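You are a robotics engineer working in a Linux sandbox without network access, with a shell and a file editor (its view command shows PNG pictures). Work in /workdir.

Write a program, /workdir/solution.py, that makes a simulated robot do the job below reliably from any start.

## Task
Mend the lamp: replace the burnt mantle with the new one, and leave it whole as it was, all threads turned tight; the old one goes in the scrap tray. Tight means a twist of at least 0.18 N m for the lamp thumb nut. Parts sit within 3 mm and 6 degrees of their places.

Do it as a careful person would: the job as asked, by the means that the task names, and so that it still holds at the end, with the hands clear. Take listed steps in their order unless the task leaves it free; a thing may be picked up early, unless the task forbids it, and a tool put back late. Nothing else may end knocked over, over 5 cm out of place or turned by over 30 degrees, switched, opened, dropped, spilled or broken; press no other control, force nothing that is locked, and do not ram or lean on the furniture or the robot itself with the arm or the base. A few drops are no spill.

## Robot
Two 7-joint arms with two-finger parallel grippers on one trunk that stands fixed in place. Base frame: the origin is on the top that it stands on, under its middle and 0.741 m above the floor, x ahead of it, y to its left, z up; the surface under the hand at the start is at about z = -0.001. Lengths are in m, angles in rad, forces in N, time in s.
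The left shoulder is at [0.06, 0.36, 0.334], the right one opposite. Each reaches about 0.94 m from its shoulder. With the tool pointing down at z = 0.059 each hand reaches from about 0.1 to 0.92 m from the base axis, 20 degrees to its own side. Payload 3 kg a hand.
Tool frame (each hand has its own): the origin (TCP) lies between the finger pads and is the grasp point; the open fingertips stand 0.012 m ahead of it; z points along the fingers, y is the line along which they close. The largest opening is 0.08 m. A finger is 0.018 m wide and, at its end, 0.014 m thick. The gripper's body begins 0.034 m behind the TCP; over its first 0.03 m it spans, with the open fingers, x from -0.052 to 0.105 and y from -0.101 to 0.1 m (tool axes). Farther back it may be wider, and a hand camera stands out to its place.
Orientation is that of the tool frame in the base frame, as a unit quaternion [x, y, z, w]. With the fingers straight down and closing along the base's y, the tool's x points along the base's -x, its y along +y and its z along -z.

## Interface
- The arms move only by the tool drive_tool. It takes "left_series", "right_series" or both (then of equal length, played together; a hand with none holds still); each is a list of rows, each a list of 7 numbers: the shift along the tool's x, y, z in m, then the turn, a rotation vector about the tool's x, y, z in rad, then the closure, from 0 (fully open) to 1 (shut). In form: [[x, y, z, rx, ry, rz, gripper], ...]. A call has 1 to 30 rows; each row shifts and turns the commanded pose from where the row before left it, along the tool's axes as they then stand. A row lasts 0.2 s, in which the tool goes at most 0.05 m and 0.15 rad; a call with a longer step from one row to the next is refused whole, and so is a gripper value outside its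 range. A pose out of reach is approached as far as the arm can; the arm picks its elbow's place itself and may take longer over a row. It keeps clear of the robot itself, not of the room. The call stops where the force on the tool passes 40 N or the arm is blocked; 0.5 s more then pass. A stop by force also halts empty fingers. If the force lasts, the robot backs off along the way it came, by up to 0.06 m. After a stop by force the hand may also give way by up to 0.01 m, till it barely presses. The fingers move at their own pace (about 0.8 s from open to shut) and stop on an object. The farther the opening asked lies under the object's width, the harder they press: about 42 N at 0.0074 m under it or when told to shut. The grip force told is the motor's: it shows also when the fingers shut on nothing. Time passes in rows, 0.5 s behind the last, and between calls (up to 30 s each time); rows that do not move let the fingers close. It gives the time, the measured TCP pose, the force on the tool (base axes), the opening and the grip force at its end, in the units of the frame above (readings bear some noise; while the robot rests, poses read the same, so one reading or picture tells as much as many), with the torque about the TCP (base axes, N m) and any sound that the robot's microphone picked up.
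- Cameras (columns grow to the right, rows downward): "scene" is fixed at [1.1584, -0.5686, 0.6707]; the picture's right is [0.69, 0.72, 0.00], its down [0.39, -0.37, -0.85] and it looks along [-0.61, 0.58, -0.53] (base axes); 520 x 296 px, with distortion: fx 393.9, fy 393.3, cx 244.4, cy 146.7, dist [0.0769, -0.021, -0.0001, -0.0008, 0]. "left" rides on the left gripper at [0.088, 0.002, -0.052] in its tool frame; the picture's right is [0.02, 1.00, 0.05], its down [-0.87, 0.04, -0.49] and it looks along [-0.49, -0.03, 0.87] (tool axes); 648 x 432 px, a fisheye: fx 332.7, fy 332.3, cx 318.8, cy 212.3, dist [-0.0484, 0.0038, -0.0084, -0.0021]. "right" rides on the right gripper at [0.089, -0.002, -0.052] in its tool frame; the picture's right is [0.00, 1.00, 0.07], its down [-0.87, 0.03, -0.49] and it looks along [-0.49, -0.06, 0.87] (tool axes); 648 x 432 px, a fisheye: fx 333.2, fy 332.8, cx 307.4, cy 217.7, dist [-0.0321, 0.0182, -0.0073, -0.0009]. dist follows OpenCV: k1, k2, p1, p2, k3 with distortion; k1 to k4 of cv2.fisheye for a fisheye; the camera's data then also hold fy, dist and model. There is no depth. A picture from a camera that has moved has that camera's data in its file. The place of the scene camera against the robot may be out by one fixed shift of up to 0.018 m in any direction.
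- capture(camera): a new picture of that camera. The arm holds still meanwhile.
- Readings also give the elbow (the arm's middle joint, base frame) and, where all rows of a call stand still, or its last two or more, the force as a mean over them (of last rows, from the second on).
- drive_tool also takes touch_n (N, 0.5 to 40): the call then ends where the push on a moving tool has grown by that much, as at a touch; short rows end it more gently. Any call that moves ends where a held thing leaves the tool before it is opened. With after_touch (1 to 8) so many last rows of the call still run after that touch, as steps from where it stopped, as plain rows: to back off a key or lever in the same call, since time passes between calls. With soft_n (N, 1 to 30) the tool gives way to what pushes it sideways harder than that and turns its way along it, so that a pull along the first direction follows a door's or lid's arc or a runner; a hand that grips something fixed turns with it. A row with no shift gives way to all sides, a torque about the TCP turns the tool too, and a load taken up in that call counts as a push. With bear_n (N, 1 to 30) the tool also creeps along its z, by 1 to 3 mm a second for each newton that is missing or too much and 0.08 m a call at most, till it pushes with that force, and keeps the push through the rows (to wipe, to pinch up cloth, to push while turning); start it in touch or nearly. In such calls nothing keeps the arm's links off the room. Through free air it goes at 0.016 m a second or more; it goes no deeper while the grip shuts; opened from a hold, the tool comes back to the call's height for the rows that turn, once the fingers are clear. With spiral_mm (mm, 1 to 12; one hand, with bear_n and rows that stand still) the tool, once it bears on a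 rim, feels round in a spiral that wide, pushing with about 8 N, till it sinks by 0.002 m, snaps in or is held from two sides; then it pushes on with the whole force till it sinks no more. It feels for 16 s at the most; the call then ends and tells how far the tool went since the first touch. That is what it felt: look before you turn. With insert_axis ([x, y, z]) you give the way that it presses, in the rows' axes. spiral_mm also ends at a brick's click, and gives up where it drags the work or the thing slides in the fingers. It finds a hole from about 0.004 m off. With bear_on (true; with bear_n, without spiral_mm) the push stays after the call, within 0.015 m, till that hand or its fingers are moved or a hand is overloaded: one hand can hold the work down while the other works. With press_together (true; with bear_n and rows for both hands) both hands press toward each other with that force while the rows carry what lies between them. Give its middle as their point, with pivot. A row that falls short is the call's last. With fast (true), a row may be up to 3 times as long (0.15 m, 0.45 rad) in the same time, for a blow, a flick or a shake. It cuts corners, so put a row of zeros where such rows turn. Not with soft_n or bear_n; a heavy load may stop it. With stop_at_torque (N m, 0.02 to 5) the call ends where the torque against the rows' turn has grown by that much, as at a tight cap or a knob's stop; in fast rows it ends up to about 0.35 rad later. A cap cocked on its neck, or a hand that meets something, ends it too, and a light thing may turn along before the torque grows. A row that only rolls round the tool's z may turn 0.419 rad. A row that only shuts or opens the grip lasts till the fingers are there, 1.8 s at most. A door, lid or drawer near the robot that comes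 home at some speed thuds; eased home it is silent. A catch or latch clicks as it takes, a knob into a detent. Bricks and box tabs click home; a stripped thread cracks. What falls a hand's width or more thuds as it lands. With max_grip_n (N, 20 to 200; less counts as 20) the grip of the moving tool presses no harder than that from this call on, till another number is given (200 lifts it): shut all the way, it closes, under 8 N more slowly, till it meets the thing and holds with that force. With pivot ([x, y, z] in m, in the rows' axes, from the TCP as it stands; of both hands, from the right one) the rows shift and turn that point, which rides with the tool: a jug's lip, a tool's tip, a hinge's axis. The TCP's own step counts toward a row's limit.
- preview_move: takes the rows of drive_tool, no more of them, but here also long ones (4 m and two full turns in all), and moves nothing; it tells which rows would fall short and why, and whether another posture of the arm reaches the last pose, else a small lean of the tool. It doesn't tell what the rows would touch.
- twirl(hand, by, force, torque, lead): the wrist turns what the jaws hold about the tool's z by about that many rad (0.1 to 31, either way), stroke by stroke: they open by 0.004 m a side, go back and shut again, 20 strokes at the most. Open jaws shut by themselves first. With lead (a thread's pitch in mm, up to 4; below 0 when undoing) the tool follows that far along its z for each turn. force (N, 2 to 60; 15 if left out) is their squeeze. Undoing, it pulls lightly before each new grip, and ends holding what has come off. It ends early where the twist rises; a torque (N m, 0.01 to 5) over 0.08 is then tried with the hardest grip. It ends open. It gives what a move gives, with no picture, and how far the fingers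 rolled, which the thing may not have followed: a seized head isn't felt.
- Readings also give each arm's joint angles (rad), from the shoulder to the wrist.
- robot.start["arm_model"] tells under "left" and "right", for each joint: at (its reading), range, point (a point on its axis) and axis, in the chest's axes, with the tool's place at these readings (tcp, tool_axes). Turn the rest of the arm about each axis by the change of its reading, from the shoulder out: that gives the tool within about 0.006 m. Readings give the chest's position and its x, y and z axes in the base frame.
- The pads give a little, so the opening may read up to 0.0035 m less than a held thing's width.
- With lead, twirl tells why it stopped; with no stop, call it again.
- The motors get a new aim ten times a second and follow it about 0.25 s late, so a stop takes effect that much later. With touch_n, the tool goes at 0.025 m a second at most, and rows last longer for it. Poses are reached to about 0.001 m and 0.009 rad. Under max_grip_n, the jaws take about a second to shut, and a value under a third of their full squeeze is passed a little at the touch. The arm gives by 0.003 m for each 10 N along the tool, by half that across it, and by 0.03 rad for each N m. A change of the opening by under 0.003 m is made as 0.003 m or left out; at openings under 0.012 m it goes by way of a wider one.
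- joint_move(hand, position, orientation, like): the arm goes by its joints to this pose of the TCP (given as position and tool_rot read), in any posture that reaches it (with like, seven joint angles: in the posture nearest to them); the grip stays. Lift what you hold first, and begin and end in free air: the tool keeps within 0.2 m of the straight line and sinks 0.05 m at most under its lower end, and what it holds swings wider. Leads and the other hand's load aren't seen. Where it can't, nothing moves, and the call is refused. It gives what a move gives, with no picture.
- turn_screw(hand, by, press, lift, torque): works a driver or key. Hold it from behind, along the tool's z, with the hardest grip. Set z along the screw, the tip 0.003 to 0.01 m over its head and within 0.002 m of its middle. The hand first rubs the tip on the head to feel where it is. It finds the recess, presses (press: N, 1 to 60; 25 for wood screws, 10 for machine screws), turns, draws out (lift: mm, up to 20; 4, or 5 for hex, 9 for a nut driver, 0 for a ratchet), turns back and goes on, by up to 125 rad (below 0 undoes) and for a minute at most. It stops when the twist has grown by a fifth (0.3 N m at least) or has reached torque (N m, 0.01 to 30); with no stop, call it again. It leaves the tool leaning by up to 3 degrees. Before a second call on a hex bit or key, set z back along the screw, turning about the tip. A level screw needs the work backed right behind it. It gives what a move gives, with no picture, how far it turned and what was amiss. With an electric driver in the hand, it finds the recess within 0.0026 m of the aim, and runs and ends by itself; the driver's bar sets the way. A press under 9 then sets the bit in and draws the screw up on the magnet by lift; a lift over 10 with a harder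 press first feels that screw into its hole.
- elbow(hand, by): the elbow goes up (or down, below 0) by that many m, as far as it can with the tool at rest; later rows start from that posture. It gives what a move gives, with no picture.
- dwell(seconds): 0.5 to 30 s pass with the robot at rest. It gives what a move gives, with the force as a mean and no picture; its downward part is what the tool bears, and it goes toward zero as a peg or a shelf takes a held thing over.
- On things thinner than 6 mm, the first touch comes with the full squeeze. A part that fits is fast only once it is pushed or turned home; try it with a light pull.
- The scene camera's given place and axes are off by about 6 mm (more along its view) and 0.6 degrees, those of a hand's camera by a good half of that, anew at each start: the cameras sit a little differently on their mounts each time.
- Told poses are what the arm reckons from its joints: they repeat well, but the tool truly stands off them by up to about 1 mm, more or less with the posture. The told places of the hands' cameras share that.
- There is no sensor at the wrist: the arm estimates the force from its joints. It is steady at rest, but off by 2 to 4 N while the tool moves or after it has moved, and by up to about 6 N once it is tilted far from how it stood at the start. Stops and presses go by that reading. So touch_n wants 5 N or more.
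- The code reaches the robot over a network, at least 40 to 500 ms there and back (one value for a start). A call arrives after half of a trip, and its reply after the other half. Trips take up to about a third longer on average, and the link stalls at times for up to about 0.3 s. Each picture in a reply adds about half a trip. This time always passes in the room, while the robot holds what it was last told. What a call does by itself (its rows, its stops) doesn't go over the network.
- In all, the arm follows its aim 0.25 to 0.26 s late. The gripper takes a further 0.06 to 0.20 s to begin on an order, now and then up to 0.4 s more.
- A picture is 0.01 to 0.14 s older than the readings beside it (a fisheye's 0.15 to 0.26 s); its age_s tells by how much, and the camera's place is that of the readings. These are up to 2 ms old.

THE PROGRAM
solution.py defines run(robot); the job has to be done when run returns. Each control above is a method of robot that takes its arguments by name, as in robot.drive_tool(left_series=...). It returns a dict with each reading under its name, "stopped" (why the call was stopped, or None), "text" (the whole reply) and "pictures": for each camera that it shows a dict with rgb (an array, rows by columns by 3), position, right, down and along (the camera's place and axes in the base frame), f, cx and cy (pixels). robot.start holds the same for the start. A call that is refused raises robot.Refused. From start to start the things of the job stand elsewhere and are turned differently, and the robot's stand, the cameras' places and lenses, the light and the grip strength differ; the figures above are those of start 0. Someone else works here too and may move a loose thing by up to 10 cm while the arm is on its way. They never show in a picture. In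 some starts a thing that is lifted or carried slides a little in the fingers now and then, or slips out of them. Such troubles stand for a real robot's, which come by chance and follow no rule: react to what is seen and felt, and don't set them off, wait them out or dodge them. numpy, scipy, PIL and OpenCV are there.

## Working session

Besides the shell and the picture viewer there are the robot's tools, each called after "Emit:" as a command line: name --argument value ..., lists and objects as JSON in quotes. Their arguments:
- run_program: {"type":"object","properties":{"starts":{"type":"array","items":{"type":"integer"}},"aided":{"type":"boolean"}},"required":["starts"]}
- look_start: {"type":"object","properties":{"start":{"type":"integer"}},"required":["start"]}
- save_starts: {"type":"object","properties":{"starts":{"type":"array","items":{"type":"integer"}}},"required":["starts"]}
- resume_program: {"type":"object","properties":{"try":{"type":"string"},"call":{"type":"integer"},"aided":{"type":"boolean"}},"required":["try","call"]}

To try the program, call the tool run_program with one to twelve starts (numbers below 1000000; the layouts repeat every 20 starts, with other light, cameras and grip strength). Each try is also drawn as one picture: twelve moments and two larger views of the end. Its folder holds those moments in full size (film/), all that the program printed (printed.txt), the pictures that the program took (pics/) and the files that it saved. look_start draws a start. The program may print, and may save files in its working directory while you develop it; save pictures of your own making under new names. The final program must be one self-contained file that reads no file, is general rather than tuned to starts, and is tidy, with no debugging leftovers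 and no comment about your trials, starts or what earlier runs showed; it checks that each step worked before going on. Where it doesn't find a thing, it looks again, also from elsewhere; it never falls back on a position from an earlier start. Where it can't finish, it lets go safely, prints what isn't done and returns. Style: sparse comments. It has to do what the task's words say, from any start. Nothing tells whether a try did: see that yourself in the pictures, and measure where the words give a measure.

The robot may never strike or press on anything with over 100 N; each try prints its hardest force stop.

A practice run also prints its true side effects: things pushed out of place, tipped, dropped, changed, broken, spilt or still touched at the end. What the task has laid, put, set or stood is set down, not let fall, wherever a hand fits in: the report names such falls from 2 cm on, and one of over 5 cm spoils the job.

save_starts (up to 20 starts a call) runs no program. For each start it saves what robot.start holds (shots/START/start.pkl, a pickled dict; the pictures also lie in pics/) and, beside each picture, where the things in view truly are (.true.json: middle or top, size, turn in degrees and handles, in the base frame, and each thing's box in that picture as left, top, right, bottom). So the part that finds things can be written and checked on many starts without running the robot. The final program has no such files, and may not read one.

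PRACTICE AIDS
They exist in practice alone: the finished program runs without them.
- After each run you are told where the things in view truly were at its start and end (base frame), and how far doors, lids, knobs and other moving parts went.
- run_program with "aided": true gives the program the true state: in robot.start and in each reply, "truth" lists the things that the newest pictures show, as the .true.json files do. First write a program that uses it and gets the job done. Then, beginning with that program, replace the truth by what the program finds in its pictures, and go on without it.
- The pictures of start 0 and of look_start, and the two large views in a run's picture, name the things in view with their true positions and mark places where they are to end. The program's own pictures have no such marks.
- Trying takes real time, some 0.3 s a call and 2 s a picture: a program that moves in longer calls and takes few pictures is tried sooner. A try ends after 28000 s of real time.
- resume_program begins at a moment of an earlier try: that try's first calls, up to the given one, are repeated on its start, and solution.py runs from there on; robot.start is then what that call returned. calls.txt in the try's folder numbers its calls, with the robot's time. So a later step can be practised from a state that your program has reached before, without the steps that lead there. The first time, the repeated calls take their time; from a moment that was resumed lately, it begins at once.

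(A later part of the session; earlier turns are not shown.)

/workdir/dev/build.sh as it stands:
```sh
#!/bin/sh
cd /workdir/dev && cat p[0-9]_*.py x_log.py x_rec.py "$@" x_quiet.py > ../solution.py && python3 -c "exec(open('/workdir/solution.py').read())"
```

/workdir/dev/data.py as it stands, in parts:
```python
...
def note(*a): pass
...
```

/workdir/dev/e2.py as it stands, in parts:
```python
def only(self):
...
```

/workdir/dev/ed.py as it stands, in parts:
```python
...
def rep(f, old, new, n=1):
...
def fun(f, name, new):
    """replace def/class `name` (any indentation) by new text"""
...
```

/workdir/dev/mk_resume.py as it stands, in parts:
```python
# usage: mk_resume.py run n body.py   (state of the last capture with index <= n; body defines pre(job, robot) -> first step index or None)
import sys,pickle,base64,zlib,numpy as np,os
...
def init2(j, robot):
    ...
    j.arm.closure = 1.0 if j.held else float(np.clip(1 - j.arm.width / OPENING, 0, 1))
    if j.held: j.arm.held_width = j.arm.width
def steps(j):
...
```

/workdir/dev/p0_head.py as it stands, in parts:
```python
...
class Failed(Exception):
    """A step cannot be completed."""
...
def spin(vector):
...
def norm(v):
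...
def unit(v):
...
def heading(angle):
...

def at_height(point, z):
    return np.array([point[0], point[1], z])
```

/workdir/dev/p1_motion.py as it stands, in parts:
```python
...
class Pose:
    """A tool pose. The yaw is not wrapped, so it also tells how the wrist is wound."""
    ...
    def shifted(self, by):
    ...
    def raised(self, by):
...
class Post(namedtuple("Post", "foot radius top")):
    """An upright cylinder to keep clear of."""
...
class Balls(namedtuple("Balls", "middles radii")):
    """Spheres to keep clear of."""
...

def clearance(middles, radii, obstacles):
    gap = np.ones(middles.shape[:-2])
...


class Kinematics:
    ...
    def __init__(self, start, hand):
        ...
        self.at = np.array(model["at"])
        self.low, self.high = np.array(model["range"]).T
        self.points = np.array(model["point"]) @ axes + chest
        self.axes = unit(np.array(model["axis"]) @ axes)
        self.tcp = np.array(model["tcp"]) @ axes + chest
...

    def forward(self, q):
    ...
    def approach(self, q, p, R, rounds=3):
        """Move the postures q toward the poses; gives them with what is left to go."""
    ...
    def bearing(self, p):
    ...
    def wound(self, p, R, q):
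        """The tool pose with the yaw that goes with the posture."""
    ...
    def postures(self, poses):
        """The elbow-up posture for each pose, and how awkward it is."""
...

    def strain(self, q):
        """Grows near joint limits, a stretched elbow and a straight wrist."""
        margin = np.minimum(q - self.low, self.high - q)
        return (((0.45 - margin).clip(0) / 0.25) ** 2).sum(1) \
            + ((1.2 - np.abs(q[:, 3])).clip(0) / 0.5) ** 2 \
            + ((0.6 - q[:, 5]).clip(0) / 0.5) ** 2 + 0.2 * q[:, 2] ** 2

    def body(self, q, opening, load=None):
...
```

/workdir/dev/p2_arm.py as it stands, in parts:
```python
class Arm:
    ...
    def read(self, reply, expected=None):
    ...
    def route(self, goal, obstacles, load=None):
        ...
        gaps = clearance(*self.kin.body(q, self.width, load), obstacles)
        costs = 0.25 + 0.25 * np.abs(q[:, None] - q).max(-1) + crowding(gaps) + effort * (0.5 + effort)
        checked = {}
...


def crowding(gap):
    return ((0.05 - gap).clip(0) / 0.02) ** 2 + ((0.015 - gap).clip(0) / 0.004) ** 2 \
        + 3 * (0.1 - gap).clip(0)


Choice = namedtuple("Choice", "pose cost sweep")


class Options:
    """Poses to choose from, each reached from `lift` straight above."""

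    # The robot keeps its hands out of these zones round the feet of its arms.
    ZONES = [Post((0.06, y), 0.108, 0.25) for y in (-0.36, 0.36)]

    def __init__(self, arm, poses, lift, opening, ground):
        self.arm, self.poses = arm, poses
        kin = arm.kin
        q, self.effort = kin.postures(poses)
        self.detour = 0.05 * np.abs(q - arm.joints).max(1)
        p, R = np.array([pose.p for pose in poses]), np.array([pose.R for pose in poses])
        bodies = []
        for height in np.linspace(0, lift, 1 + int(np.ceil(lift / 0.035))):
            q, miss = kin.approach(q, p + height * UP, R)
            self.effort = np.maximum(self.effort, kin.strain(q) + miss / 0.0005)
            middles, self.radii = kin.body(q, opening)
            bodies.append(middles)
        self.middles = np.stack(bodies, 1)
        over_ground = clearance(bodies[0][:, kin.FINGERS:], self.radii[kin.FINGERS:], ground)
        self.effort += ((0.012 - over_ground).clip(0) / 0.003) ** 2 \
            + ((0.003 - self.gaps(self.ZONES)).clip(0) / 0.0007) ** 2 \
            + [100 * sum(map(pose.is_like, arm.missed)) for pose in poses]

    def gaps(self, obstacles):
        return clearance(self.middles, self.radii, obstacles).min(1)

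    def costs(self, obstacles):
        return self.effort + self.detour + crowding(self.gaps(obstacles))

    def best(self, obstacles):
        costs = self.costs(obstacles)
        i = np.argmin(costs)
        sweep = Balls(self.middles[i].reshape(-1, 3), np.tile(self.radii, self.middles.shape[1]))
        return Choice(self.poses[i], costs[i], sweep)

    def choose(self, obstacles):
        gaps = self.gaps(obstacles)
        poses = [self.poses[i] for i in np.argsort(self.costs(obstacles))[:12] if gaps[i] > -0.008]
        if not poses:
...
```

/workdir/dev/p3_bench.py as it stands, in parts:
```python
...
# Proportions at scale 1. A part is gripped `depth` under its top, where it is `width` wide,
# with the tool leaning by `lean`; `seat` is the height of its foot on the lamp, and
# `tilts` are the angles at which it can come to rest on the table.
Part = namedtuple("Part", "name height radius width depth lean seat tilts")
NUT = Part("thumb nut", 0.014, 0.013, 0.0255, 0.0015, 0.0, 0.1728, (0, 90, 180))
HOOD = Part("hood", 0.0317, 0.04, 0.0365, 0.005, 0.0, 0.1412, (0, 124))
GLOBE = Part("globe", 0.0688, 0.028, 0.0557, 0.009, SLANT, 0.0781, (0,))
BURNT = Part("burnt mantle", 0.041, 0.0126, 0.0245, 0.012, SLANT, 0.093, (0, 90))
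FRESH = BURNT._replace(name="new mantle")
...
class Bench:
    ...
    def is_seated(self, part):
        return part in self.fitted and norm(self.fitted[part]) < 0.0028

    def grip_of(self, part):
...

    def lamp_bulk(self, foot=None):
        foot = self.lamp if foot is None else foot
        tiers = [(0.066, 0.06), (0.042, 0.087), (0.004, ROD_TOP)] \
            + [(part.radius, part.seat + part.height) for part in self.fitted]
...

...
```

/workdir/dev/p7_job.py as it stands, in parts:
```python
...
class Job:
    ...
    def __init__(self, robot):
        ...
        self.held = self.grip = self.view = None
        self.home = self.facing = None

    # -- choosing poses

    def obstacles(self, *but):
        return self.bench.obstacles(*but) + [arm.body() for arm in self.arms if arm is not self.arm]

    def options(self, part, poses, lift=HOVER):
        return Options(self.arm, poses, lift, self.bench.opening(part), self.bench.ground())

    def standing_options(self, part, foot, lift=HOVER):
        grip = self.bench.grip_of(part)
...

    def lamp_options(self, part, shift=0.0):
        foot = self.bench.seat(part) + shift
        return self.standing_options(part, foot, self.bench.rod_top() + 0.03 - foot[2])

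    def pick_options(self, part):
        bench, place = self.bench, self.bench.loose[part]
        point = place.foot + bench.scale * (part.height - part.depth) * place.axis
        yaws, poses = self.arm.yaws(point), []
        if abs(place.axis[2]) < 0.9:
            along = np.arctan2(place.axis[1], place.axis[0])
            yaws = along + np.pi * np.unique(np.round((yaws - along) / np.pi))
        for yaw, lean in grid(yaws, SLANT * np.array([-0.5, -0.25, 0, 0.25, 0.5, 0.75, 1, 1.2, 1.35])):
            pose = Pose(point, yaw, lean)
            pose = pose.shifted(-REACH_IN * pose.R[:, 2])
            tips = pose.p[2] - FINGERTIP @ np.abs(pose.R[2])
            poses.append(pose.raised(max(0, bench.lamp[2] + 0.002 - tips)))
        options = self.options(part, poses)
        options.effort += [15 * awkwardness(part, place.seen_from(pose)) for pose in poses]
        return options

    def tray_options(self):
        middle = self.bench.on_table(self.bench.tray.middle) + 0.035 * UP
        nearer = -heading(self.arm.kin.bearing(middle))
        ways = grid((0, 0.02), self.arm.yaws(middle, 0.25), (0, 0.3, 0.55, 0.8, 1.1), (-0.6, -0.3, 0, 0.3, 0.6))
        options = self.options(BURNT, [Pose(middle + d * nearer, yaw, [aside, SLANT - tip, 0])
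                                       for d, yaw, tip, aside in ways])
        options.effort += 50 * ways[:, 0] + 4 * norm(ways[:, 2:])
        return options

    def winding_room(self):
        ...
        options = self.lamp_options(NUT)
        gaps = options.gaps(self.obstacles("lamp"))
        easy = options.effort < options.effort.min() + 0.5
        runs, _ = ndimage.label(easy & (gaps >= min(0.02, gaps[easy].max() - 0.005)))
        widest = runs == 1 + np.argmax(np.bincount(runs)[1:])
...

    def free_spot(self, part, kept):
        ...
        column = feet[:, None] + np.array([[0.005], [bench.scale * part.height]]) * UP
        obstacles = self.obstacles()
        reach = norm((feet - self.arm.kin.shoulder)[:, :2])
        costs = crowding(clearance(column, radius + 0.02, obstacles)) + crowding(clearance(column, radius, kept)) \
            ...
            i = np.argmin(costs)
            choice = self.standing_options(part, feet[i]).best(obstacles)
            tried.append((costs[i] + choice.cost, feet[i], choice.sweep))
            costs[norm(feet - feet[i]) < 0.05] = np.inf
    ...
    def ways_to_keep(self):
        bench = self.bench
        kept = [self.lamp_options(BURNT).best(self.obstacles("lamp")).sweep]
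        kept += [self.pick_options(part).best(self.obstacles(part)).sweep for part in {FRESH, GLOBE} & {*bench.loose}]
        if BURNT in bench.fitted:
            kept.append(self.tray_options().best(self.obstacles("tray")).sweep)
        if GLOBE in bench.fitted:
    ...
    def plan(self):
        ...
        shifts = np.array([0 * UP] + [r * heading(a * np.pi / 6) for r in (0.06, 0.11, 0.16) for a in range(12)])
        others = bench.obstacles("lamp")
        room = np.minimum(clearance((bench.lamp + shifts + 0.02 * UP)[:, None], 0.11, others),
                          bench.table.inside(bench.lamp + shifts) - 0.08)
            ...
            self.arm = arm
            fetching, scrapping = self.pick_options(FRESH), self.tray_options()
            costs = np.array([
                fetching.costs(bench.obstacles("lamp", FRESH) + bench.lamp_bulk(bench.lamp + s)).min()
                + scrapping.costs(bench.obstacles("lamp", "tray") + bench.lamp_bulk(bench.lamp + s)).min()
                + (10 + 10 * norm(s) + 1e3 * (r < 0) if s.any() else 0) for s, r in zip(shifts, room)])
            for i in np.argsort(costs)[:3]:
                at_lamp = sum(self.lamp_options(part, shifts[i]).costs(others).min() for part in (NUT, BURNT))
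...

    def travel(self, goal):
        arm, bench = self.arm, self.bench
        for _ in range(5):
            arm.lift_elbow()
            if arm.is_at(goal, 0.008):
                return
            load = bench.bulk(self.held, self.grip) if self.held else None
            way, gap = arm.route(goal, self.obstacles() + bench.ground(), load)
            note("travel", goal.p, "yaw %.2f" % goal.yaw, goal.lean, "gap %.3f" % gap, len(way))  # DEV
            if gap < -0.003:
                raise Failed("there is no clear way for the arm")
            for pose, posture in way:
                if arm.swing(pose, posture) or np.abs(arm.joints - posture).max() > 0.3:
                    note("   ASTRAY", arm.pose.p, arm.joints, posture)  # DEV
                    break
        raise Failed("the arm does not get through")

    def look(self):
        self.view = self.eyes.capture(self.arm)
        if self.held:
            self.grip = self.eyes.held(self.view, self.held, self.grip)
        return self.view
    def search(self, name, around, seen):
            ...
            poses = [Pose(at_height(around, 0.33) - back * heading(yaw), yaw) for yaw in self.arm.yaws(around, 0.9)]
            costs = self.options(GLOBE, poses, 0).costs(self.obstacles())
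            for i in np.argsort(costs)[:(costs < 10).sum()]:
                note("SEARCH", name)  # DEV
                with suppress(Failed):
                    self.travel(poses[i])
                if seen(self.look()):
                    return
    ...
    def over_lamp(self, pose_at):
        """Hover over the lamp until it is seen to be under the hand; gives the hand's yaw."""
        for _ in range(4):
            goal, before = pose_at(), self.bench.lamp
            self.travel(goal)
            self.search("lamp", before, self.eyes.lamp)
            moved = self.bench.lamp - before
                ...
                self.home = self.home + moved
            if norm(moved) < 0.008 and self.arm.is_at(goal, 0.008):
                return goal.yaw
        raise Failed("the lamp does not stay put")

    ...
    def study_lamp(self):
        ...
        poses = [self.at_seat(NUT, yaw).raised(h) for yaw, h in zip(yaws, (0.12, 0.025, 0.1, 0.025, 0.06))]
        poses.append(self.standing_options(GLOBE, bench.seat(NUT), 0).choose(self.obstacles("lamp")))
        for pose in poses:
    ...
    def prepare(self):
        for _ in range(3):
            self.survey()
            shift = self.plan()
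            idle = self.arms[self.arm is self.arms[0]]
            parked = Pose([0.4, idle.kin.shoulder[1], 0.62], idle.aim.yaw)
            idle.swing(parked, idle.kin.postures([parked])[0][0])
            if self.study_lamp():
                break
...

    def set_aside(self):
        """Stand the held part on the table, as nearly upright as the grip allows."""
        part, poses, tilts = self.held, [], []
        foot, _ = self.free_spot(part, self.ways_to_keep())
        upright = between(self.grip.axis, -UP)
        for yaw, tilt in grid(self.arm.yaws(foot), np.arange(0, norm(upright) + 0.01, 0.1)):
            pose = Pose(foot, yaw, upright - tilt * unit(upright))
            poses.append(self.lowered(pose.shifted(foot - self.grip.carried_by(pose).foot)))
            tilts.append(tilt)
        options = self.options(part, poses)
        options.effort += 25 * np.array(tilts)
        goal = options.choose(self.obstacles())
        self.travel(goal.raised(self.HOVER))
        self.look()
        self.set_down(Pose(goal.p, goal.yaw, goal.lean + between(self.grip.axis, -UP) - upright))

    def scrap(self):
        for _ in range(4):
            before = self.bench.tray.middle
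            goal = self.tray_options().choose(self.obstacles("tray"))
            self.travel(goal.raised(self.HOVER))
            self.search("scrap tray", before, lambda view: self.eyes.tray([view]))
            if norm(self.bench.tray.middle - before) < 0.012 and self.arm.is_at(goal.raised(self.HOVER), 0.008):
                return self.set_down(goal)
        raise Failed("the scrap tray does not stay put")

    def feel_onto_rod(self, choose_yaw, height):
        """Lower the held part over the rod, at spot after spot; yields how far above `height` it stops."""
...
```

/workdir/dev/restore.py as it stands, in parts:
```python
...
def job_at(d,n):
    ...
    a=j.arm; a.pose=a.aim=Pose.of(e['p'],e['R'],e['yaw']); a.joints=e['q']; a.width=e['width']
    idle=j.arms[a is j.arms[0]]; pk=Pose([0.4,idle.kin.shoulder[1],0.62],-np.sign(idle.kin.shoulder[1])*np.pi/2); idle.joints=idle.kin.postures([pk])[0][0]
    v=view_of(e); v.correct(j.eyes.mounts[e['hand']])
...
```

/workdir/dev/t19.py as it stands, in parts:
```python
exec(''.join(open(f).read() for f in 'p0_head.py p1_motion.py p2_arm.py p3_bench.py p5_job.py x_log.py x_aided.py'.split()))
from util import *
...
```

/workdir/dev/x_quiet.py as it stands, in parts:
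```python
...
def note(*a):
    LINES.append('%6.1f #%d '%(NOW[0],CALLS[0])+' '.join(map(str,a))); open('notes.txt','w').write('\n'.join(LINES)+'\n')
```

```bash
cd /workdir/dev; cat > /tmp/t.py <<'EOF'
from restore import *
import data
np.set_printoptions(precision=3,suppress=True,linewidth=200)
for d in ('024_start219','024_start239'):
    n=[int(l.split('#')[1].split()[0]) for l in open('/workdir/runs/%s/notes.txt'%d) if 'STEP fitting the new' in l][0]
    j,v,e=job_at(d,n)
    print(j.bench.loose[FRESH], j.bench.scale, j.bench.lamp, j.home, j.bench.tray.middle); print(j.arm.kin.low,j.arm.kin.high)
    j.arm=j.arms[0]
    t=time.time(); o=j.pick_options(FRESH); ob=j.bench.obstacles(FRESH,NUT,HOOD,GLOBE); c=o.costs(ob); g=o.gaps(ob); z=o.gaps(o.ZONES); print(time.time()-t)
    for i in np.argsort(c)[:6]:
        p=o.poses[i]; print(p.p,'%.2f'%p.yaw,p.lean,'cost %.1f effort %.1f gap %.3f zone %.4f'%(c[i],o.effort[i],g[i],z[i]), j.arm.kin.postures([p])[0][0], [ (k,type(x).__name__) for k,x in enumerate(ob) if clearance(o.middles[i],o.radii,[x]).min()<g[i]+1e-6])
EOF
./py /tmp/t.py; cat ../runs/025_start219/notes.txt | cut -c1-200 | tail -40
```

```text
Place(foot=array([ 0.068,  0.236, -0.007]), axis=array([0., 0., 1.])) 1.006791255916394 [ 0.29   0.136 -0.007] [ 0.184  0.137 -0.007] [ 0.353 -0.097  0.007]
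[-2.862 -1.728 -2.862  0.105 -2.862 -0.576 -3.648] [2.862 1.728 2.862 3.037 2.862 3.124 2.077]
0.33879756927490234
[0.068 0.233 0.024] -1.26 [0.   1.06 0.  ] cost 10.1 effort 7.2 gap 0.017 zone 0.0027 [ 1.392  0.416 -0.01   2.786  0.132  1.002 -0.013] [(11, 'Block')]
[0.068 0.233 0.024] -1.41 [0.   1.06 0.  ] cost 11.9 effort 7.0 gap 0.011 zone 0.0029 [ 1.462  0.417 -0.004  2.781  0.053  1.004 -0.005] [(2, 'Post')]
[0.069 0.234 0.024] -1.11 [0.   1.06 0.  ] cost 50.6 effort 47.2 gap 0.015 zone -0.0014 [ 1.322  0.414 -0.016  2.794  0.211  0.997 -0.023] [(11, 'Block')]
[0.068 0.233 0.024] -1.56 [0.   1.06 0.  ] cost 65.4 effort 7.0 gap -0.013 zone 0.0029 [ 1.533  0.417  0.002  2.78  -0.025  1.005  0.003] [(2, 'Post')]
[0.067 0.233 0.024] -1.71 [0.   1.06 0.  ] cost 107.9 effort 7.1 gap -0.022 zone 0.0028 [ 1.603  0.416  0.008  2.784 -0.103  1.003  0.01 ] [(3, 'Block')]
[0.069 0.234 0.024] -0.96 [0.   1.06 0.  ] cost 168.9 effort 165.1 gap 0.013 zone -0.0058 [ 1.253  0.411 -0.022  2.806  0.293  0.99  -0.035] [(11, 'Block')]
Place(foot=array([ 0.064,  0.246, -0.004]), axis=array([0., 0., 1.])) 1.0057976249863887 [ 0.293  0.136 -0.007] [ 0.184  0.137 -0.007] [ 0.348 -0.098  0.007]
[-2.862 -1.728 -2.862  0.105 -2.862 -0.576 -3.648] [2.862 1.728 2.862 3.037 2.862 3.124 2.077]
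0.2878894805908203
[0.064 0.243 0.026] -1.43 [0.   1.06 0.  ] cost 224.0 effort 216.4 gap 0.008 zone -0.0072 [ 1.486  0.399 -0.004  2.812  0.052  0.99  -0.006] [(2, 'Post')]
[0.065 0.243 0.026] -1.28 [0.   1.06 0.  ] cost 226.6 effort 223.3 gap 0.016 zone -0.0073 [ 1.413  0.398 -0.011  2.817  0.129  0.988 -0.016] [(11, 'Block')]
[0.065 0.244 0.027] -1.28 [0.    0.589 0.   ] cost 233.8 effort 233.2 gap 0.039 zone 0.0006 [ 1.489  0.086 -0.003  3.037  0.236  0.502 -0.038] [(2, 'Post')]
[0.065 0.244 0.027] -1.13 [0.    0.589 0.   ] cost 234.0 effort 233.0 gap 0.033 zone 0.0036 [ 1.463  0.086 -0.005  3.037  0.376  0.504 -0.06 ] [(2, 'Post')]
[0.064 0.244 0.027] -1.88 [0.    0.589 0.   ] cost 236.9 effort 229.1 gap 0.008 zone 0.0024 [ 1.597  0.086  0.004  3.037 -0.326  0.503  0.053] [(3, 'Block')]
[0.064 0.244 0.027] -1.73 [0.    0.589 0.   ] cost 241.1 effort 239.0 gap 0.023 zone -0.0002 [ 1.57   0.087  0.002  3.037 -0.186  0.501  0.03 ] [(3, 'Block')]
 351.3 #1 end, cpu 1
```

```bash
cd /workdir/dev; cat > /tmp/e.py <<'EOF'
from ed import *
rep('p2_arm.py','''
    # The robot keeps its hands out of these zones round the feet of its arms.
    ZONES = [Post((0.06, y), 0.108, 0.25) for y in (-0.36, 0.36)]
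''','')
rep('p2_arm.py','''        over_ground = clearance(bodies[0][:, kin.FINGERS:], self.radii[kin.FINGERS:], ground)
        self.effort += ((0.012 - over_ground).clip(0) / 0.003) ** 2 \\
            + ((0.003 - self.gaps(self.ZONES)).clip(0) / 0.0007) ** 2 \\
''','''        fingers = clearance(bodies[0][:, :kin.FINGERS], self.radii[:kin.FINGERS], KEEP_OUT)
        rest = clearance(bodies[0][:, kin.FINGERS:], self.radii[kin.FINGERS:], ground + KEEP_OUT)
        self.effort += ((0.014 - fingers).clip(0) / 0.001) ** 2 + ((0.012 - rest).clip(0) / 0.003) ** 2 \\
''')
rep('p1_motion.py','''def clearance(''','''# The robot keeps its hands out of these zones round the feet of its arms.
KEEP_OUT = [Post((0.06, y), 0.097, 0.25) for y in (-0.36, 0.36)]


def clearance(''')
rep('p3_bench.py','''# with the tool leaning by `lean`; `seat` is the height of its foot on the lamp, and
# `tilts` are the angles at which it can come to rest on the table.
Part = namedtuple("Part", "name height radius width depth lean seat tilts")''','''# with the tool leaning by `lean`; `seat` is the height of its foot on the lamp, which the
# cameras tell within `doubt`, and `tilts` are the angles at which it can rest on the table.
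Part = namedtuple("Part", "name height radius width depth lean seat doubt tilts")''')
rep('p3_bench.py','0.1728, (','0.1728, 0.0028, (');rep('p3_bench.py','0.1412, (','0.1412, 0.0028, (');rep('p3_bench.py','0.0781, (','0.0781, 0.0028, (');rep('p3_bench.py','0.093, (','0.093, 0.006, (')
rep('p3_bench.py','< 0.0028\n','< part.doubt\n')
fun('p7_job.py','pick_options','''
    def pick_options(self, part):
        bench, place = self.bench, self.bench.loose[part]
        point = place.foot + bench.scale * (part.height - part.depth) * place.axis
        yaws, poses = self.arm.yaws(point), []
        if abs(place.axis[2]) < 0.9:
            along = np.arctan2(place.axis[1], place.axis[0])
            yaws = along + np.pi * np.unique(np.round((yaws - along) / np.pi))
        ways = grid(yaws, SLANT * np.array([-0.5, -0.25, 0, 0.25, 0.5, 0.75, 1, 1.2, 1.35]), (0, 0.005))
        for yaw, lean, back in ways:
            pose = Pose(point, yaw, lean)
            pose = pose.shifted(-(REACH_IN + back) * pose.R[:, 2])
            tips = pose.p[2] - FINGERTIP @ np.abs(pose.R[2])
            poses.append(pose.raised(max(0, bench.floor(point) + 0.002 - tips)))
        options = self.options(part, poses)
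        options.effort += 600 * ways[:, 2] + [15 * awkwardness(part, place.seen_from(pose)) for pose in poses]
        return options
''')
fun('p7_job.py','travel','''
    def travel(self, goal):
        """Go round everything to the goal; tells whether the hand got there."""
        arm, bench = self.arm, self.bench
        load = bench.bulk(self.held, self.grip) if self.held else None
        for tries_left in reversed(range(5)):
            arm.lift_elbow()
            if arm.is_at(goal, 0.008):
                return True
            way, gap = arm.route(goal, self.obstacles() + bench.ground() + KEEP_OUT, load)
            note("travel", goal.p, "yaw %.2f" % goal.yaw, goal.lean, "gap %.3f" % gap, len(way))  # DEV
            if gap < -0.003 or not tries_left:
                break
            for pose, posture in way:
                if arm.swing(pose, posture) or np.abs(arm.joints - posture).max() > 0.3:
                    note("   ASTRAY", arm.pose.p, arm.joints, posture)  # DEV
                    break
        note("MISSED", goal.p, arm.pose.p)  # DEV
        arm.missed.append(goal)
        return False
''')
rep('p7_job.py','''                with suppress(Failed):
                    self.travel(poses[i])
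                if seen(self.look()):''','''                if self.travel(poses[i]) and seen(self.look()):''')
rep('p7_job.py','''        for _ in range(4):
            goal, before = pose_at(), self.bench.lamp
            self.travel(goal)
''','''        for _ in range(5):
            goal, before = pose_at(), self.bench.lamp
            arrived = self.travel(goal)
''')
rep('p7_job.py','''            if norm(moved) < 0.008 and self.arm.is_at(goal, 0.008):
                return goal.yaw
        raise Failed("the lamp does not stay put")''','''            if arrived and norm(moved) < 0.008:
                return goal.yaw
        raise Failed("the hand does not get over the lamp")''')
fun('p7_job.py','pick_up','''
    def reach_for(self, part):
        """Bring the open fingers round a loose part; tells whether they got there."""
        arm, expected = self.arm, self.bench.loose[part]
        goal = self.pick_options(part).choose(self.obstacles(part))
        arrived = self.travel(goal.raised(self.HOVER))
        self.find(part)
        place = self.bench.loose[part]
        if not arrived or norm(place.foot - expected.foot) > 0.01 or place.axis @ expected.axis < 0.99:
            return False
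        goal = goal.shifted(place.foot - expected.foot)
        arm.go(goal.raised(0.04))
        if arm.is_at(goal.raised(0.04)):
            arm.go(goal)
            arm.settle(goal)
        if not arm.is_at(goal):
            note("MISSED", goal.p, arm.pose.p)  # DEV
            arm.missed.append(goal)
            arm.go(arm.aim.raised(goal.p[2] + self.HOVER - arm.aim.p[2]))
        return arm.is_at(goal)

    def pick_up(self, part):
        arm, bench = self.arm, self.bench
        arm.open(bench.opening(part))
        if not any(self.reach_for(part) for _ in range(8)):
            raise Failed(f"the fingers do not get round the {part.name}")
        grip = bench.loose[part].seen_from(arm.aim)
        self.hold(part, Place(grip.foot * [1, 0, 1], unit(grip.axis * [1, 0, 1])))
        arm.go(arm.aim.raised(self.HOVER))
        self.look()
''')
fun('p7_job.py','set_aside','''
    def set_aside(self):
        """Stand the held part on the table, as nearly upright as the grip allows."""
        part, upright = self.held, between(self.grip.axis, -UP)
        for _ in range(4):
            foot, _ = self.free_spot(part, self.ways_to_keep())
            ways = grid(self.arm.yaws(foot), np.arange(0, norm(upright) + 0.01, 0.1))
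            poses = [Pose(foot, yaw, upright - tilt * unit(upright)) for yaw, tilt in ways]
            options = self.options(part, [self.lowered(pose.shifted(-pose.R @ self.grip.foot)) for pose in poses])
            options.effort += 25 * ways[:, 1]
            goal = options.choose(self.obstacles())
            if self.travel(goal.raised(self.HOVER)):
                self.look()
                return self.set_down(Pose(goal.p, goal.yaw, goal.lean + between(self.grip.axis, -UP) - upright))
        raise Failed(f"there is no place to put the {part.name}")
''')
fun('p7_job.py','scrap','''
    def scrap(self):
        for _ in range(6):
            before = self.bench.tray.middle
            goal = self.tray_options().choose(self.obstacles("tray"))
            arrived = self.travel(goal.raised(self.HOVER))
            self.search("scrap tray", before, lambda view: self.eyes.tray([view]))
            if arrived and norm(self.bench.tray.middle - before) < 0.012:
                return self.set_down(goal)
        raise Failed("the hand does not get over the scrap tray")
''')
rep('x_quiet.py',"LINES.append('%6.1f #%d '%(NOW[0],CALLS[0])+","LINES.append('%6.1f #%d '%(NOW[0],CALLS[0])+('rss %d '%(__import__('resource').getrusage(0).ru_maxrss//1024) if str(a[0])[:3] in ('STE','end') else '')+")
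EOF
./py /tmp/e.py; ./build.sh
cat > /tmp/t.py <<'EOF'
from restore import *
import data, resource
np.set_printoptions(precision=3,suppress=True,linewidth=200)
data.note=print
for d in ('024_start219','024_start239','024_start237'):
    j,v,e=job_at(d,16)
    t=time.time(); print(j.plan(), j.arm.hand, time.time()-t)
    j.bench.lamp=j.bench.lamp+[0.11,0,0]
    o=j.pick_options(FRESH); ob=j.bench.obstacles(FRESH,NUT,HOOD,GLOBE); c=o.costs(ob); g=o.gaps(ob)
    for i in np.argsort(c)[:4]:
        p=o.poses[i]; print(p.p,'%.2f'%p.yaw,p.lean,'cost %.1f effort %.1f gap %.3f'%(c[i],o.effort[i],g[i]), j.arm.kin.postures([p])[0][0])
    t=time.time(); j.free_spot(NUT,j.ways_to_keep()); print(time.time()-t)
    print(resource.getrusage(0).ru_maxrss//1024)
EOF
./py /tmp/t.py
```

```text
plan left [0.095 0.055 0.   ] 21.9 57.3
plan left [0.11 0.   0.  ] 22.0 2.1
plan left [ 0.095 -0.055  0.   ] 22.0 1.2
plan right [0.11 0.   0.  ] 22.8 0.1
plan right [ 0.095 -0.055  0.   ] 22.8 0.1
plan right [0.095 0.055 0.   ] 23.2 0.1
[0.11 0.   0.  ] right 40.13355565071106
[0.071 0.23  0.026] -1.09 [0.   1.06 0.  ] cost 10.4 effort 7.7 gap 0.019 [1.349 0.648 0.1   2.157 2.379 0.76  0.215]
[0.071 0.23  0.027] -1.09 [0.    0.942 0.   ] cost 14.0 effort 11.3 gap 0.020 [1.362 0.636 0.125 2.117 2.337 0.592 0.28 ]
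[0.069 0.234 0.024] -1.09 [0.   1.06 0.  ] cost 32.7 effort 29.3 gap 0.015 [1.354 0.66  0.101 2.142 2.383 0.755 0.215]
[0.072 0.23  0.026] -0.94 [0.   1.06 0.  ] cost 36.4 effort 33.3 gap 0.017 [1.3   0.664 0.118 2.131 2.149 0.783 0.287]
2.6826329231262207
131Traceback (most recent call last):
  File "/tmp/t.py", line 6, in <module>
    j,v,e=job_at(d,16)
          ~~~~~~^^^^^^
  File "/workdir/dev/restore.py", line 6, in job_at
    b.scale,b.lamp=st['scale'],st['lamp']; b.tray=Block(*st['tray']); b.leaflet=[Block(*x) for x in st['leaflet']]
                                                  ~~~~~^^^^^^^^^^^^^
TypeError: data.Block() argument after * must be an iterable, not NoneType
```

```bash
cd /workdir/dev; cat > /tmp/t.py <<'EOF'
from restore import *
np.set_printoptions(precision=3,suppress=True,linewidth=200)
j,v,e=job_at('024_start219',16)
kin=j.arms[1].kin
rng=np.random.default_rng(0)
poses=[]
for i in range(3000):
    r=rng.uniform(0.25,0.85); a=rng.uniform(-0.5,1.6); p=at_height(kin.shoulder+r*heading(a),rng.choice([0.03,0.13,0.2]))
    poses.append(Pose(p,rng.choice(j.arms[1].yaws(p)),rng.choice([0,0.4,0.785,0.785,1.06])))
poses+= [Pose([0.068,0.236,0.024],y,1.06) for y in (-1.09,-1.24,-1.39)]
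def new(self,poses,flip,free,ts=(0.2, 0.4, 0.6, 0.8, 1, 1, 1)):
    p, yaw, lean = (np.array([getattr(pose, key) for pose in poses]) for key in ("p", "yaw", "lean"))
    q = np.tile([0, 0.3, 0, 2.0, 0, np.pi - 2.3, 0], (len(poses), 1))
    q[:, 0], q[:, 6] = self.mirror * self.bearing(p), self.mirror * (self.bearing(p) - yaw)
    origin = self.forward(q)[2]
    lo,hi=self.low.copy(),self.high.copy()
    for k,t in enumerate(ts):
        if free and k<len(ts)-1: self.low[6]=-9; self.high[6]=9
        else: self.low[:]=lo; self.high[:]=hi
        if flip==1:
            b=q[:,5]<0; s=np.sign(q[b,4]); q[b,4]-=np.pi*s; q[b,6]+=np.pi*s; q[b,5]*=-1
        if flip==2 and k<len(ts)-1: self.low[5]=0.2
        R = spin(yaw[:, None] * UP) @ DOWNWARD @ spin(t * lean)
        q, miss = self.approach(q, origin + t * (p - origin), R)
    self.low[:]=lo; self.high[:]=hi
    return q, self.strain(q) + miss / 0.0005
q0,e0=kin.postures(poses)
for flip,free in ((0,0),(0,1),(1,0),(1,1),(2,0),(2,1)):
    q,e=new(kin,poses,flip,free)
    yw=np.array([kin.wound(p.p,p.R,qq).yaw-p.yaw for p,qq in zip(poses,q)])
    print(flip,free,(e<2).sum(),(e<6).sum(),'worse',((e>e0+1)&(e0<6)).sum(),'wrong winding',((abs(yw)>1)&(e<10)).sum(), e[-3:], q[-1])
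EOF
./py /tmp/t.py
```

```text
0 0 1781 1978 worse 0 wrong winding 0 [  0.091 122.208 249.577] [ 0.621  1.308  0.829  2.299 -0.158 -0.576  2.077]
0 1 1750 1920 worse 66 wrong winding 0 [  9.684 149.006 255.465] [ 0.691  1.213  0.708  2.286 -0.239 -0.576  2.077]
1 0 1756 1889 worse 101 wrong winding 4 [578.711 699.729 813.399] [-0.222  1.728  1.253  2.224 -2.505  0.862  2.077]
1 1 1728 1877 worse 125 wrong winding 4 [611.539 725.696 821.3  ] [ 1.163  0.67   0.358  2.192 -2.862  0.773  1.477]
2 0 1822 1985 worse 36 wrong winding 0 [0.054 0.629 2.939] [ 1.57   0.643 -0.045  2.167  2.84   0.746  0.141]
2 1 1803 1971 worse 53 wrong winding 0 [0.186 0.849 3.806] [ 1.176  0.68   0.315  2.147  2.851  0.68  -0.107]
```

```bash
cd /workdir/dev; cat >> /tmp/t.py <<'EOF'
print()
for lo in (0.05,0.1,0.15,0.2):
    kin.low[5]=lo
    q,e=kin.postures(poses)
    print(lo,(e<2).sum(),(e<6).sum(),'worse',((e>e0+4)&(e0<6)).sum(), e[-3:], q[-1])
EOF
./py /tmp/t.py | tail -4
```

```text
0.05 1711 1912 worse 96 [0.103 0.643 2.929] [ 1.544  0.643 -0.021  2.166  2.84   0.741  0.125]
0.1 1679 1902 worse 107 [0.087 0.637 2.931] [ 1.55   0.643 -0.027  2.166  2.84   0.743  0.129]
0.15 1657 1882 worse 128 [0.068 0.633 2.935] [ 1.561  0.643 -0.037  2.167  2.84   0.744  0.136]
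0.2 1630 1858 worse 153 [0.054 0.629 2.939] [ 1.57   0.643 -0.045  2.167  2.84   0.746  0.141]
```

```bash
cd /workdir/dev; cat > /tmp/t.py <<'EOF'
import pickle,glob,numpy as np
for d in sorted(glob.glob('/workdir/runs/01[89]*')+glob.glob('/workdir/runs/024*')):
    try: L=pickle.load(open(d+'/log.pkl','rb'))
    except Exception as e: print(d,e); continue
    q=np.array([e['q'] for e in L if 'q' in e]); print(d[-12:], L[-1]['hand'], q[:,5].min(), np.abs(q[:,4]).max(), q[:,3].min(), q[:,3].max())
EOF
python3 /tmp/t.py
```

```text
018_start200 left 0.593 1.215 0.967 2.391
018_start201 left 0.56 1.269 1.126 2.501
018_start202 left 0.222 0.929 1.26 2.707
019_start203 left 0.159 1.162 1.616 2.8
019_start204 left 0.661 1.398 1.396 2.358
019_start205 left 0.415 1.051 1.319 2.398
019_start206 left 0.555 1.147 1.325 2.552
019_start207 right 0.798 1.054 1.607 2.358
019_start208 right 0.461 1.136 1.424 2.611
019_start209 left 0.267 1.408 1.196 2.721
019_start210 right 0.227 1.379 1.257 2.766
019_start211 left 0.449 1.005 1.237 2.353
019_start217 right 0.262 1.143 0.876 2.737
019_start218 right 0.353 1.119 1.936 2.436
019_start219 right 0.339 0.693 1.243 2.824
024_start207 left 0.475 2.4 1.299 2.548
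024_start212 left 0.84 0.59 1.635 2.354
024_start213 left 0.461 1.466 1.267 2.562
024_start214 left 0.339 1.035 1.649 2.543
024_start215 left 0.461 1.068 1.171 2.351
024_start216 left 0.449 1.33 1.211 2.361
024_start218 right 0.276 1.107 1.321 2.679
024_start219 right 0.194 2.337 1.382 2.824
024_start230 right 0.393 2.222 1.258 2.545
024_start231 left 0.644 1.347 1.428 2.386
024_start237 right 0.213 1.127 1.684 2.845
024_start239 right 0.197 0.689 1.525 2.726
```

```bash
cd /workdir/dev; cat > /tmp/e.py <<'EOF'
from ed import *
rep('p1_motion.py','''np.array(model["range"]).T
''','''np.array(model["range"]).T
        self.low[5] = 0.03  # The wrist is bent one way only.
''')
fun('p1_motion.py','strain','''
    def strain(self, q):
        """Grows near joint limits, and with a stretched or tilted elbow."""
        margin = np.minimum(q - self.low, self.high - q)
        return shortfall(margin, 0.45, 0.25).sum(1) + shortfall(np.abs(q[:, 3]), 1.2, 0.5) + 0.2 * q[:, 2] ** 2
''')
rep('p0_head.py','''def at_height(''','''def shortfall(value, wanted, scale):
    return (np.maximum(wanted - value, 0) / scale) ** 2


def at_height(''')
fun('p2_arm.py','crowding','''
def crowding(gap):
    return shortfall(gap, 0.05, 0.02) + shortfall(gap, 0.015, 0.004) + 3 * np.maximum(0.1 - gap, 0)
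''')
fun('p2_arm.py','Options','''
class Options:
    """Poses to choose from, each reached from `lift` straight above."""

    def __init__(self, arm, poses, lift, opening, ground, obstacles):
        self.arm, self.poses = arm, poses
        kin = arm.kin
        q, self.effort = kin.postures(poses)
        self.detour = 0.05 * np.abs(q - arm.joints).max(1)
        p, R = np.array([pose.p for pose in poses]), np.array([pose.R for pose in poses])
        bodies = []
        for height in np.linspace(0, lift, 1 + int(np.ceil(lift / 0.035))):
            q, miss = kin.approach(q, p + height * UP, R)
            self.effort = np.maximum(self.effort, kin.strain(q) + miss / 0.0005)
            middles, self.radii = kin.body(q, opening)
            bodies.append(middles)
        self.middles = np.stack(bodies, 1)
        self.gaps = clearance(self.middles, self.radii, obstacles).min(1)
        fingers = clearance(bodies[0][:, :kin.FINGERS], self.radii[:kin.FINGERS], KEEP_OUT)
        rest = clearance(bodies[0][:, kin.FINGERS:], self.radii[kin.FINGERS:], ground + KEEP_OUT)
        self.effort += shortfall(fingers, 0.014, 0.001) + shortfall(rest, 0.012, 0.003)
        self.detour += [100 * sum(map(pose.is_like, arm.missed)) for pose in poses]

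    def costs(self, more_obstacles=()):
        gaps = np.minimum(self.gaps, clearance(self.middles, self.radii, more_obstacles).min(1))
        return self.effort + self.detour + crowding(gaps)

    def sweep(self):
        """The room that the arm takes at the best pose."""
        middles = self.middles[np.argmin(self.costs())]
        return Balls(middles.reshape(-1, 3), np.tile(self.radii, len(middles)))

    def choose(self):
        poses = [self.poses[i] for i in np.argsort(self.costs())[:12] if self.gaps[i] > -0.008]
        if not poses:
            raise Failed("there is no room for the hand")
        pose = next(filter(self.arm.reaches, poses), poses[0]); note("   choice", poses.index(pose), np.sort(self.costs())[:3]); return pose  # DEV
        return next(filter(self.arm.reaches, poses), poses[0])
''')
rep('p2_arm.py','''Choice = namedtuple("Choice", "pose cost sweep")


''','')
f='p7_job.py'
rep(f,'''        self.home = self.facing = None
''','''        self.home = self.facing = None
        self.parked = []
''')
fun(f,'obstacles','''
    def obstacles(self, *but):
        return self.bench.obstacles(*but) + self.parked
''')
fun(f,'options','''
    def options(self, part, poses, lift=HOVER, target=None):
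        return Options(self.arm, poses, lift, self.bench.opening(part), self.bench.ground(), self.obstacles(target))
''')
fun(f,'standing_options','''
    def standing_options(self, part, foot, lift=HOVER, target=None):
        grip = self.bench.grip_of(part)
        return self.options(part, [upright_pose(grip, foot, yaw) for yaw in self.arm.yaws(foot)], lift, target)
''')
rep(f,'0.03 - foot[2])\n','0.03 - foot[2], "lamp")\n')
rep(f,'''        options = self.options(part, poses)
''','''        options = self.options(part, poses, target=part)
''')
rep(f,'''        options = self.options(BURNT, [Pose(middle + d * nearer, yaw, [aside, SLANT - tip, 0])
                                       for d, yaw, tip, aside in ways])
''','''        poses = [Pose(middle + d * nearer, yaw, [aside, SLANT - tip, 0]) for d, yaw, tip, aside in ways]
        options = self.options(BURNT, poses, target="tray")
''')
rep(f,'''        gaps = options.gaps(self.obstacles("lamp"))
''','')
rep(f,'(gaps >= min(0.02, gaps[easy].max() - 0.005))','(options.gaps >= min(0.02, options.gaps[easy].max() - 0.005))')
rep(f,'''        obstacles = self.obstacles()
''','')
rep(f,'''        costs = crowding(clearance(column, radius + 0.02, obstacles)) + crowding(clearance(column, radius, kept)) \\
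            + ((radius + 0.1 - bench.table.inside(feet)).clip(0) / 0.04) ** 4 \\
            + 4 * norm(feet - bench.lamp) + ((np.abs(reach - 0.53) - 0.12).clip(0) / 0.08) ** 2
''','''        costs = (crowding(clearance(column, radius + 0.02, self.obstacles()))
                 + crowding(clearance(column, radius, kept))
                 + shortfall(bench.table.inside(feet), radius + 0.1, 0.04) ** 2
                 + shortfall(reach, 0.41, 0.08) + shortfall(0.65, reach, 0.08) + 4 * norm(feet - bench.lamp))
''')
rep(f,'''            choice = self.standing_options(part, feet[i]).best(obstacles)
            tried.append((costs[i] + choice.cost, feet[i], choice.sweep))''','''            options = self.standing_options(part, feet[i])
            tried.append((costs[i] + options.costs().min(), feet[i], options.sweep()))''')
rep(f,'.best(self.obstacles("lamp")).sweep','.sweep()');rep(f,'.best(self.obstacles(part)).sweep','.sweep()');rep(f,'.best(self.obstacles("tray")).sweep','.sweep()')
rep(f,'''        others = bench.obstacles("lamp")
''','');rep(f,'0.11, others)','0.11, bench.obstacles("lamp"))')
rep(f,'''            fetching, scrapping = self.pick_options(FRESH), self.tray_options()
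            costs = np.array([
                fetching.costs(bench.obstacles("lamp", FRESH) + bench.lamp_bulk(bench.lamp + s)).min()
                + scrapping.costs(bench.obstacles("lamp", "tray") + bench.lamp_bulk(bench.lamp + s)).min()
                + (10 + 10 * norm(s) + 1e3 * (r < 0) if s.any() else 0) for s, r in zip(shifts, room)])
''','''XXX
''')
EOF
./py /tmp/e.py; grep -n 'XXX' -B14 -A12 p7_job.py
```

```text
97-        if GLOBE in bench.fitted:
98-            foot, way = self.free_spot(GLOBE, kept)
99-            kept += [way, bench.bulk(GLOBE, Place(foot))]
100-        return kept
101-
102-    def plan(self):
103-        """Choose the hand, and how to shift the lamp if it stands in that hand's way."""
104-        bench = self.bench
105-        shifts = np.array([0 * UP] + [r * heading(a * np.pi / 6) for r in (0.06, 0.11, 0.16) for a in range(12)])
106-        room = np.minimum(clearance((bench.lamp + shifts + 0.02 * UP)[:, None], 0.11, bench.obstacles("lamp")),
107-                          bench.table.inside(bench.lamp + shifts) - 0.08)
108-        plans = []
109-        for arm in self.arms:
110-            self.arm = arm
111:XXX
112-            for i in np.argsort(costs)[:3]:
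113-                at_lamp = sum(self.lamp_options(part, shifts[i]).costs(others).min() for part in (NUT, BURNT))
114-                plans.append((costs[i] + 2 * at_lamp, arm, shifts[i]))
115-                note("plan", arm.hand, shifts[i], "%.1f %.1f" % (costs[i], at_lamp))  # DEV
116-        _, self.arm, shift = min(plans, key=lambda plan: plan[0])
117-        return shift
118-
119-    # -- moving about and looking
120-
121-    def travel(self, goal):
122-        """Go round everything to the goal; tells whether the hand got there."""
123-        arm, bench = self.arm, self.bench
```

```bash
cd /workdir/dev; cat > /tmp/e.py <<'EOF'
from ed import *
f='p7_job.py'
rep(f,'XXX\n','''            errands = self.pick_options(FRESH, "lamp"), self.tray_options("lamp")
            costs = trouble + [sum(options.costs(bench.lamp_bulk(shift)).min() for options in errands)
                               for shift in shifts]
''')
rep(f,'''        plans = []
''','''        trouble = shifts.any(1) * (10 + 10 * norm(shifts) + 1e3 * (room < 0))
        plans = []
''')
rep(f,'.costs(others)','.costs()')
rep('p3_bench.py','''    def lamp_bulk(self, foot=None):
        foot = self.lamp if foot is None else foot
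''','''    def lamp_bulk(self, shift=0.0):
        foot = self.lamp + shift
''')
rep(f,'def options(self, part, poses, lift=HOVER, target=None)','def options(self, part, poses, *but, lift=HOVER)');rep(f,'self.obstacles(target)','self.obstacles(*but)')
rep(f,'foot, lift=HOVER, target=None)','foot, *but, lift=HOVER)');rep(f,'], lift, target)','], *but, lift=lift)')
rep(f,'foot, self.bench.rod_top() + 0.03 - foot[2], "lamp")','foot, "lamp", lift=self.bench.rod_top() + 0.03 - foot[2])')
rep(f,'def pick_options(self, part)','def pick_options(self, part, *but)');rep(f,'poses, target=part)','poses, part, *but)')
rep(f,'def tray_options(self)','def tray_options(self, *but)');rep(f,'poses, target="tray")','poses, "tray", *but)')
rep(f,'self.options(GLOBE, poses, 0).costs(self.obstacles())','self.options(GLOBE, poses, lift=0).costs()')
rep(f,'bench.seat(NUT), 0).choose(self.obstacles("lamp"))','bench.seat(NUT), "lamp", lift=0).choose()')
s=open(f).read(); s=re.sub(r'\.choose\(self\.obstacles\([^)]*\)\)','.choose()',s); open(f,'w').write(s)
EOF
./py /tmp/e.py; ./build.sh; grep -n 'obstacles' p7_job.py
cat > /tmp/t.py <<'EOF'
from restore import *
import data, resource
np.set_printoptions(precision=3,suppress=True,linewidth=200)
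data.note=print
for d,n in (('024_start219',16),('024_start239',24),('024_start237',16)):
    j,v,e=job_at(d,n)
    t=time.time(); print(j.plan(), j.arm.hand, time.time()-t)
    j.bench.lamp=j.bench.lamp+[0.11,0,0]
    o=j.pick_options(FRESH); c=o.costs(); g=o.gaps
    for i in np.argsort(c)[:4]:
        p=o.poses[i]; print(p.p,'%.2f'%p.yaw,p.lean,'cost %.1f effort %.1f gap %.3f'%(c[i],o.effort[i],g[i]), j.arm.kin.postures([p])[0][0])
    t=time.time(); j.free_spot(NUT,j.ways_to_keep()); print(time.time()-t)
    print(resource.getrusage(0).ru_maxrss//1024)
EOF
cat > /tmp/e.py <<'EOF'
from ed import *
f='p7_job.py'
rep(f,'''            self.survey()
            shift = self.plan()
            idle = self.arms[self.arm is self.arms[0]]
            parked = Pose([0.4, idle.kin.shoulder[1], 0.62], idle.aim.yaw)
            idle.swing(parked, idle.kin.postures([parked])[0][0])
''','''            self.parked = []
            self.survey()
            shift = self.plan()
            self.parked = [arm.park() for arm in self.arms if arm is not self.arm]
''')
fun('p2_arm.py','body','''
    def park(self):
        """Lift the arm out of the other one's way; gives the room that it takes."""
        pose = Pose([0.4, self.kin.shoulder[1], 0.62], self.aim.yaw)
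        self.swing(pose, self.kin.postures([pose])[0][0])
        middles, radii = self.kin.body(self.joints[None], self.width)
        points, axes = (found[0] for found in self.kin.forward(self.joints[None])[:2])
        upper_arm = [points[1] + 0.065 * axes[1], points[1] - 0.065 * axes[1], (points[1] + points[3]) / 2]
        return Balls(np.vstack([middles[0], upper_arm]), np.append(radii, [0.07] * 3))
''')
rep('restore.py',"idle.joints=idle.kin.postures([pk])[0][0]","idle.joints=idle.kin.postures([pk])[0][0]; idle.swing=lambda *a:None; j.parked=[idle.park()]")
rep('mk_resume.py',"    if j.held: j.arm.held_width","    idle = j.arms[j.arm is j.arms[0]]; idle.swing = lambda *a: None; j.parked = [idle.park()]\n    if j.held: j.arm.held_width")
rep('/tmp/t.py','    t=time.time(); print(j.plan()','    j.parked=[]; t=time.time(); print(j.plan()')
EOF
./py /tmp/e.py; ./build.sh; ./py /tmp/t.py
```

```text
22:    def obstacles(self, *but):
23:        return self.bench.obstacles(*but) + self.parked
26:        return Options(self.arm, poses, lift, self.bench.opening(part), self.bench.ground(), self.obstacles(*but))
79:        costs = (crowding(clearance(column, radius + 0.02, self.obstacles()))
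106:        room = np.minimum(clearance((bench.lamp + shifts + 0.02 * UP)[:, None], 0.11, bench.obstacles("lamp")),
132:            way, gap = arm.route(goal, self.obstacles() + bench.ground() + KEEP_OUT, load)
plan left [0.095 0.055 0.   ] 21.9 57.3
plan left [0.11 0.   0.  ] 22.0 2.1
plan left [ 0.095 -0.055  0.   ] 22.0 1.2
plan right [0.11 0.   0.  ] 21.9 0.1
plan right [0.095 0.055 0.   ] 21.9 0.1
plan right [ 0.095 -0.055  0.   ] 21.9 0.1
[0.095 0.055 0.   ] right 12.890523195266724
[0.068 0.233 0.024] -1.24 [0.   1.06 0.  ] cost 9.5 effort 6.5 gap 0.017 [1.424 0.648 0.061 2.161 2.615 0.746 0.152]
[0.07  0.229 0.026] -1.24 [0.   1.06 0.  ] cost 10.3 effort 8.0 gap 0.022 [1.421 0.635 0.061 2.178 2.613 0.75  0.152]
[0.071 0.23  0.026] -1.09 [0.   1.06 0.  ] cost 10.4 effort 7.7 gap 0.019 [1.342 0.648 0.106 2.157 2.378 0.757 0.212]
[0.068 0.233 0.024] -1.39 [0.   1.06 0.  ] cost 12.3 effort 8.6 gap 0.014 [ 1.542  0.64  -0.019  2.175  2.847  0.746  0.12 ]
2.3124194145202637
138
plan left [0.06 0.   0.  ] 32.1 14.8
plan left [ 0.03  -0.052  0.   ] 32.1 2.5
plan left [ 0.052 -0.03   0.   ] 32.1 2.7
plan right [0.095 0.055 0.   ] 32.7 0.1
plan right [0.11 0.   0.  ] 32.7 0.1
plan right [ 0.095 -0.055  0.   ] 32.7 0.0
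[0.11 0.   0.  ] right 12.263726949691772
[0.065 0.239 0.029] -1.39 [0.   1.06 0.  ] cost 20.3 effort 17.2 gap 0.017 [ 1.548  0.635 -0.019  2.161  2.841  0.729  0.128]
[0.065 0.239 0.029] -1.39 [0.    0.942 0.   ] cost 49.3 effort 46.8 gap 0.021 [ 1.565  0.631 -0.019  2.1    2.809  0.548  0.175]
[0.066 0.239 0.029] -1.24 [0.   1.06 0.  ] cost 57.3 effort 54.5 gap 0.019 [1.43  0.643 0.061 2.147 2.606 0.73  0.166]
[0.065 0.243 0.026] -1.39 [0.   1.06 0.  ] cost 62.3 effort 59.0 gap 0.016 [ 1.55   0.648 -0.019  2.143  2.842  0.724  0.129]
2.297060966491699
147
plan left [0. 0. 0.] 74.7 0.2
plan left [0.06 0.   0.  ] 85.3 16.6
plan left [ 0.052 -0.03   0.   ] 85.3 115.4
plan right [ 0.03  -0.052  0.   ] 22.5 0.1
plan right [-0.   -0.06  0.  ] 22.5 0.2
plan right [-0.03  -0.052  0.   ] 22.6 0.2
[ 0.03  -0.052  0.   ] right 8.870480298995972
[ 0.461 -0.177  0.031] 1.97 [0.    0.785 0.   ] cost 0.2 effort 0.0 gap 0.101 [ 0.68   0.49  -0.036  2.337 -1.048  0.89  -0.402]
[ 0.463 -0.177  0.031] 1.07 [0.    0.785 0.   ] cost 0.2 effort 0.0 gap 0.100 [ 0.573  0.631 -0.012  2.031 -0.368  1.219 -0.246]
[ 0.464 -0.177  0.031] 0.92 [0.    0.785 0.   ] cost 0.2 effort 0.0 gap 0.103 [ 0.541  0.648 -0.009  1.994 -0.279  1.257 -0.195]
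[ 0.461 -0.177  0.031] 2.12 [0.    0.785 0.   ] cost 0.2 effort 0.0 gap 0.112 [ 0.678  0.467 -0.041  2.384 -1.2    0.835 -0.397]
1.77699613571167
147
```

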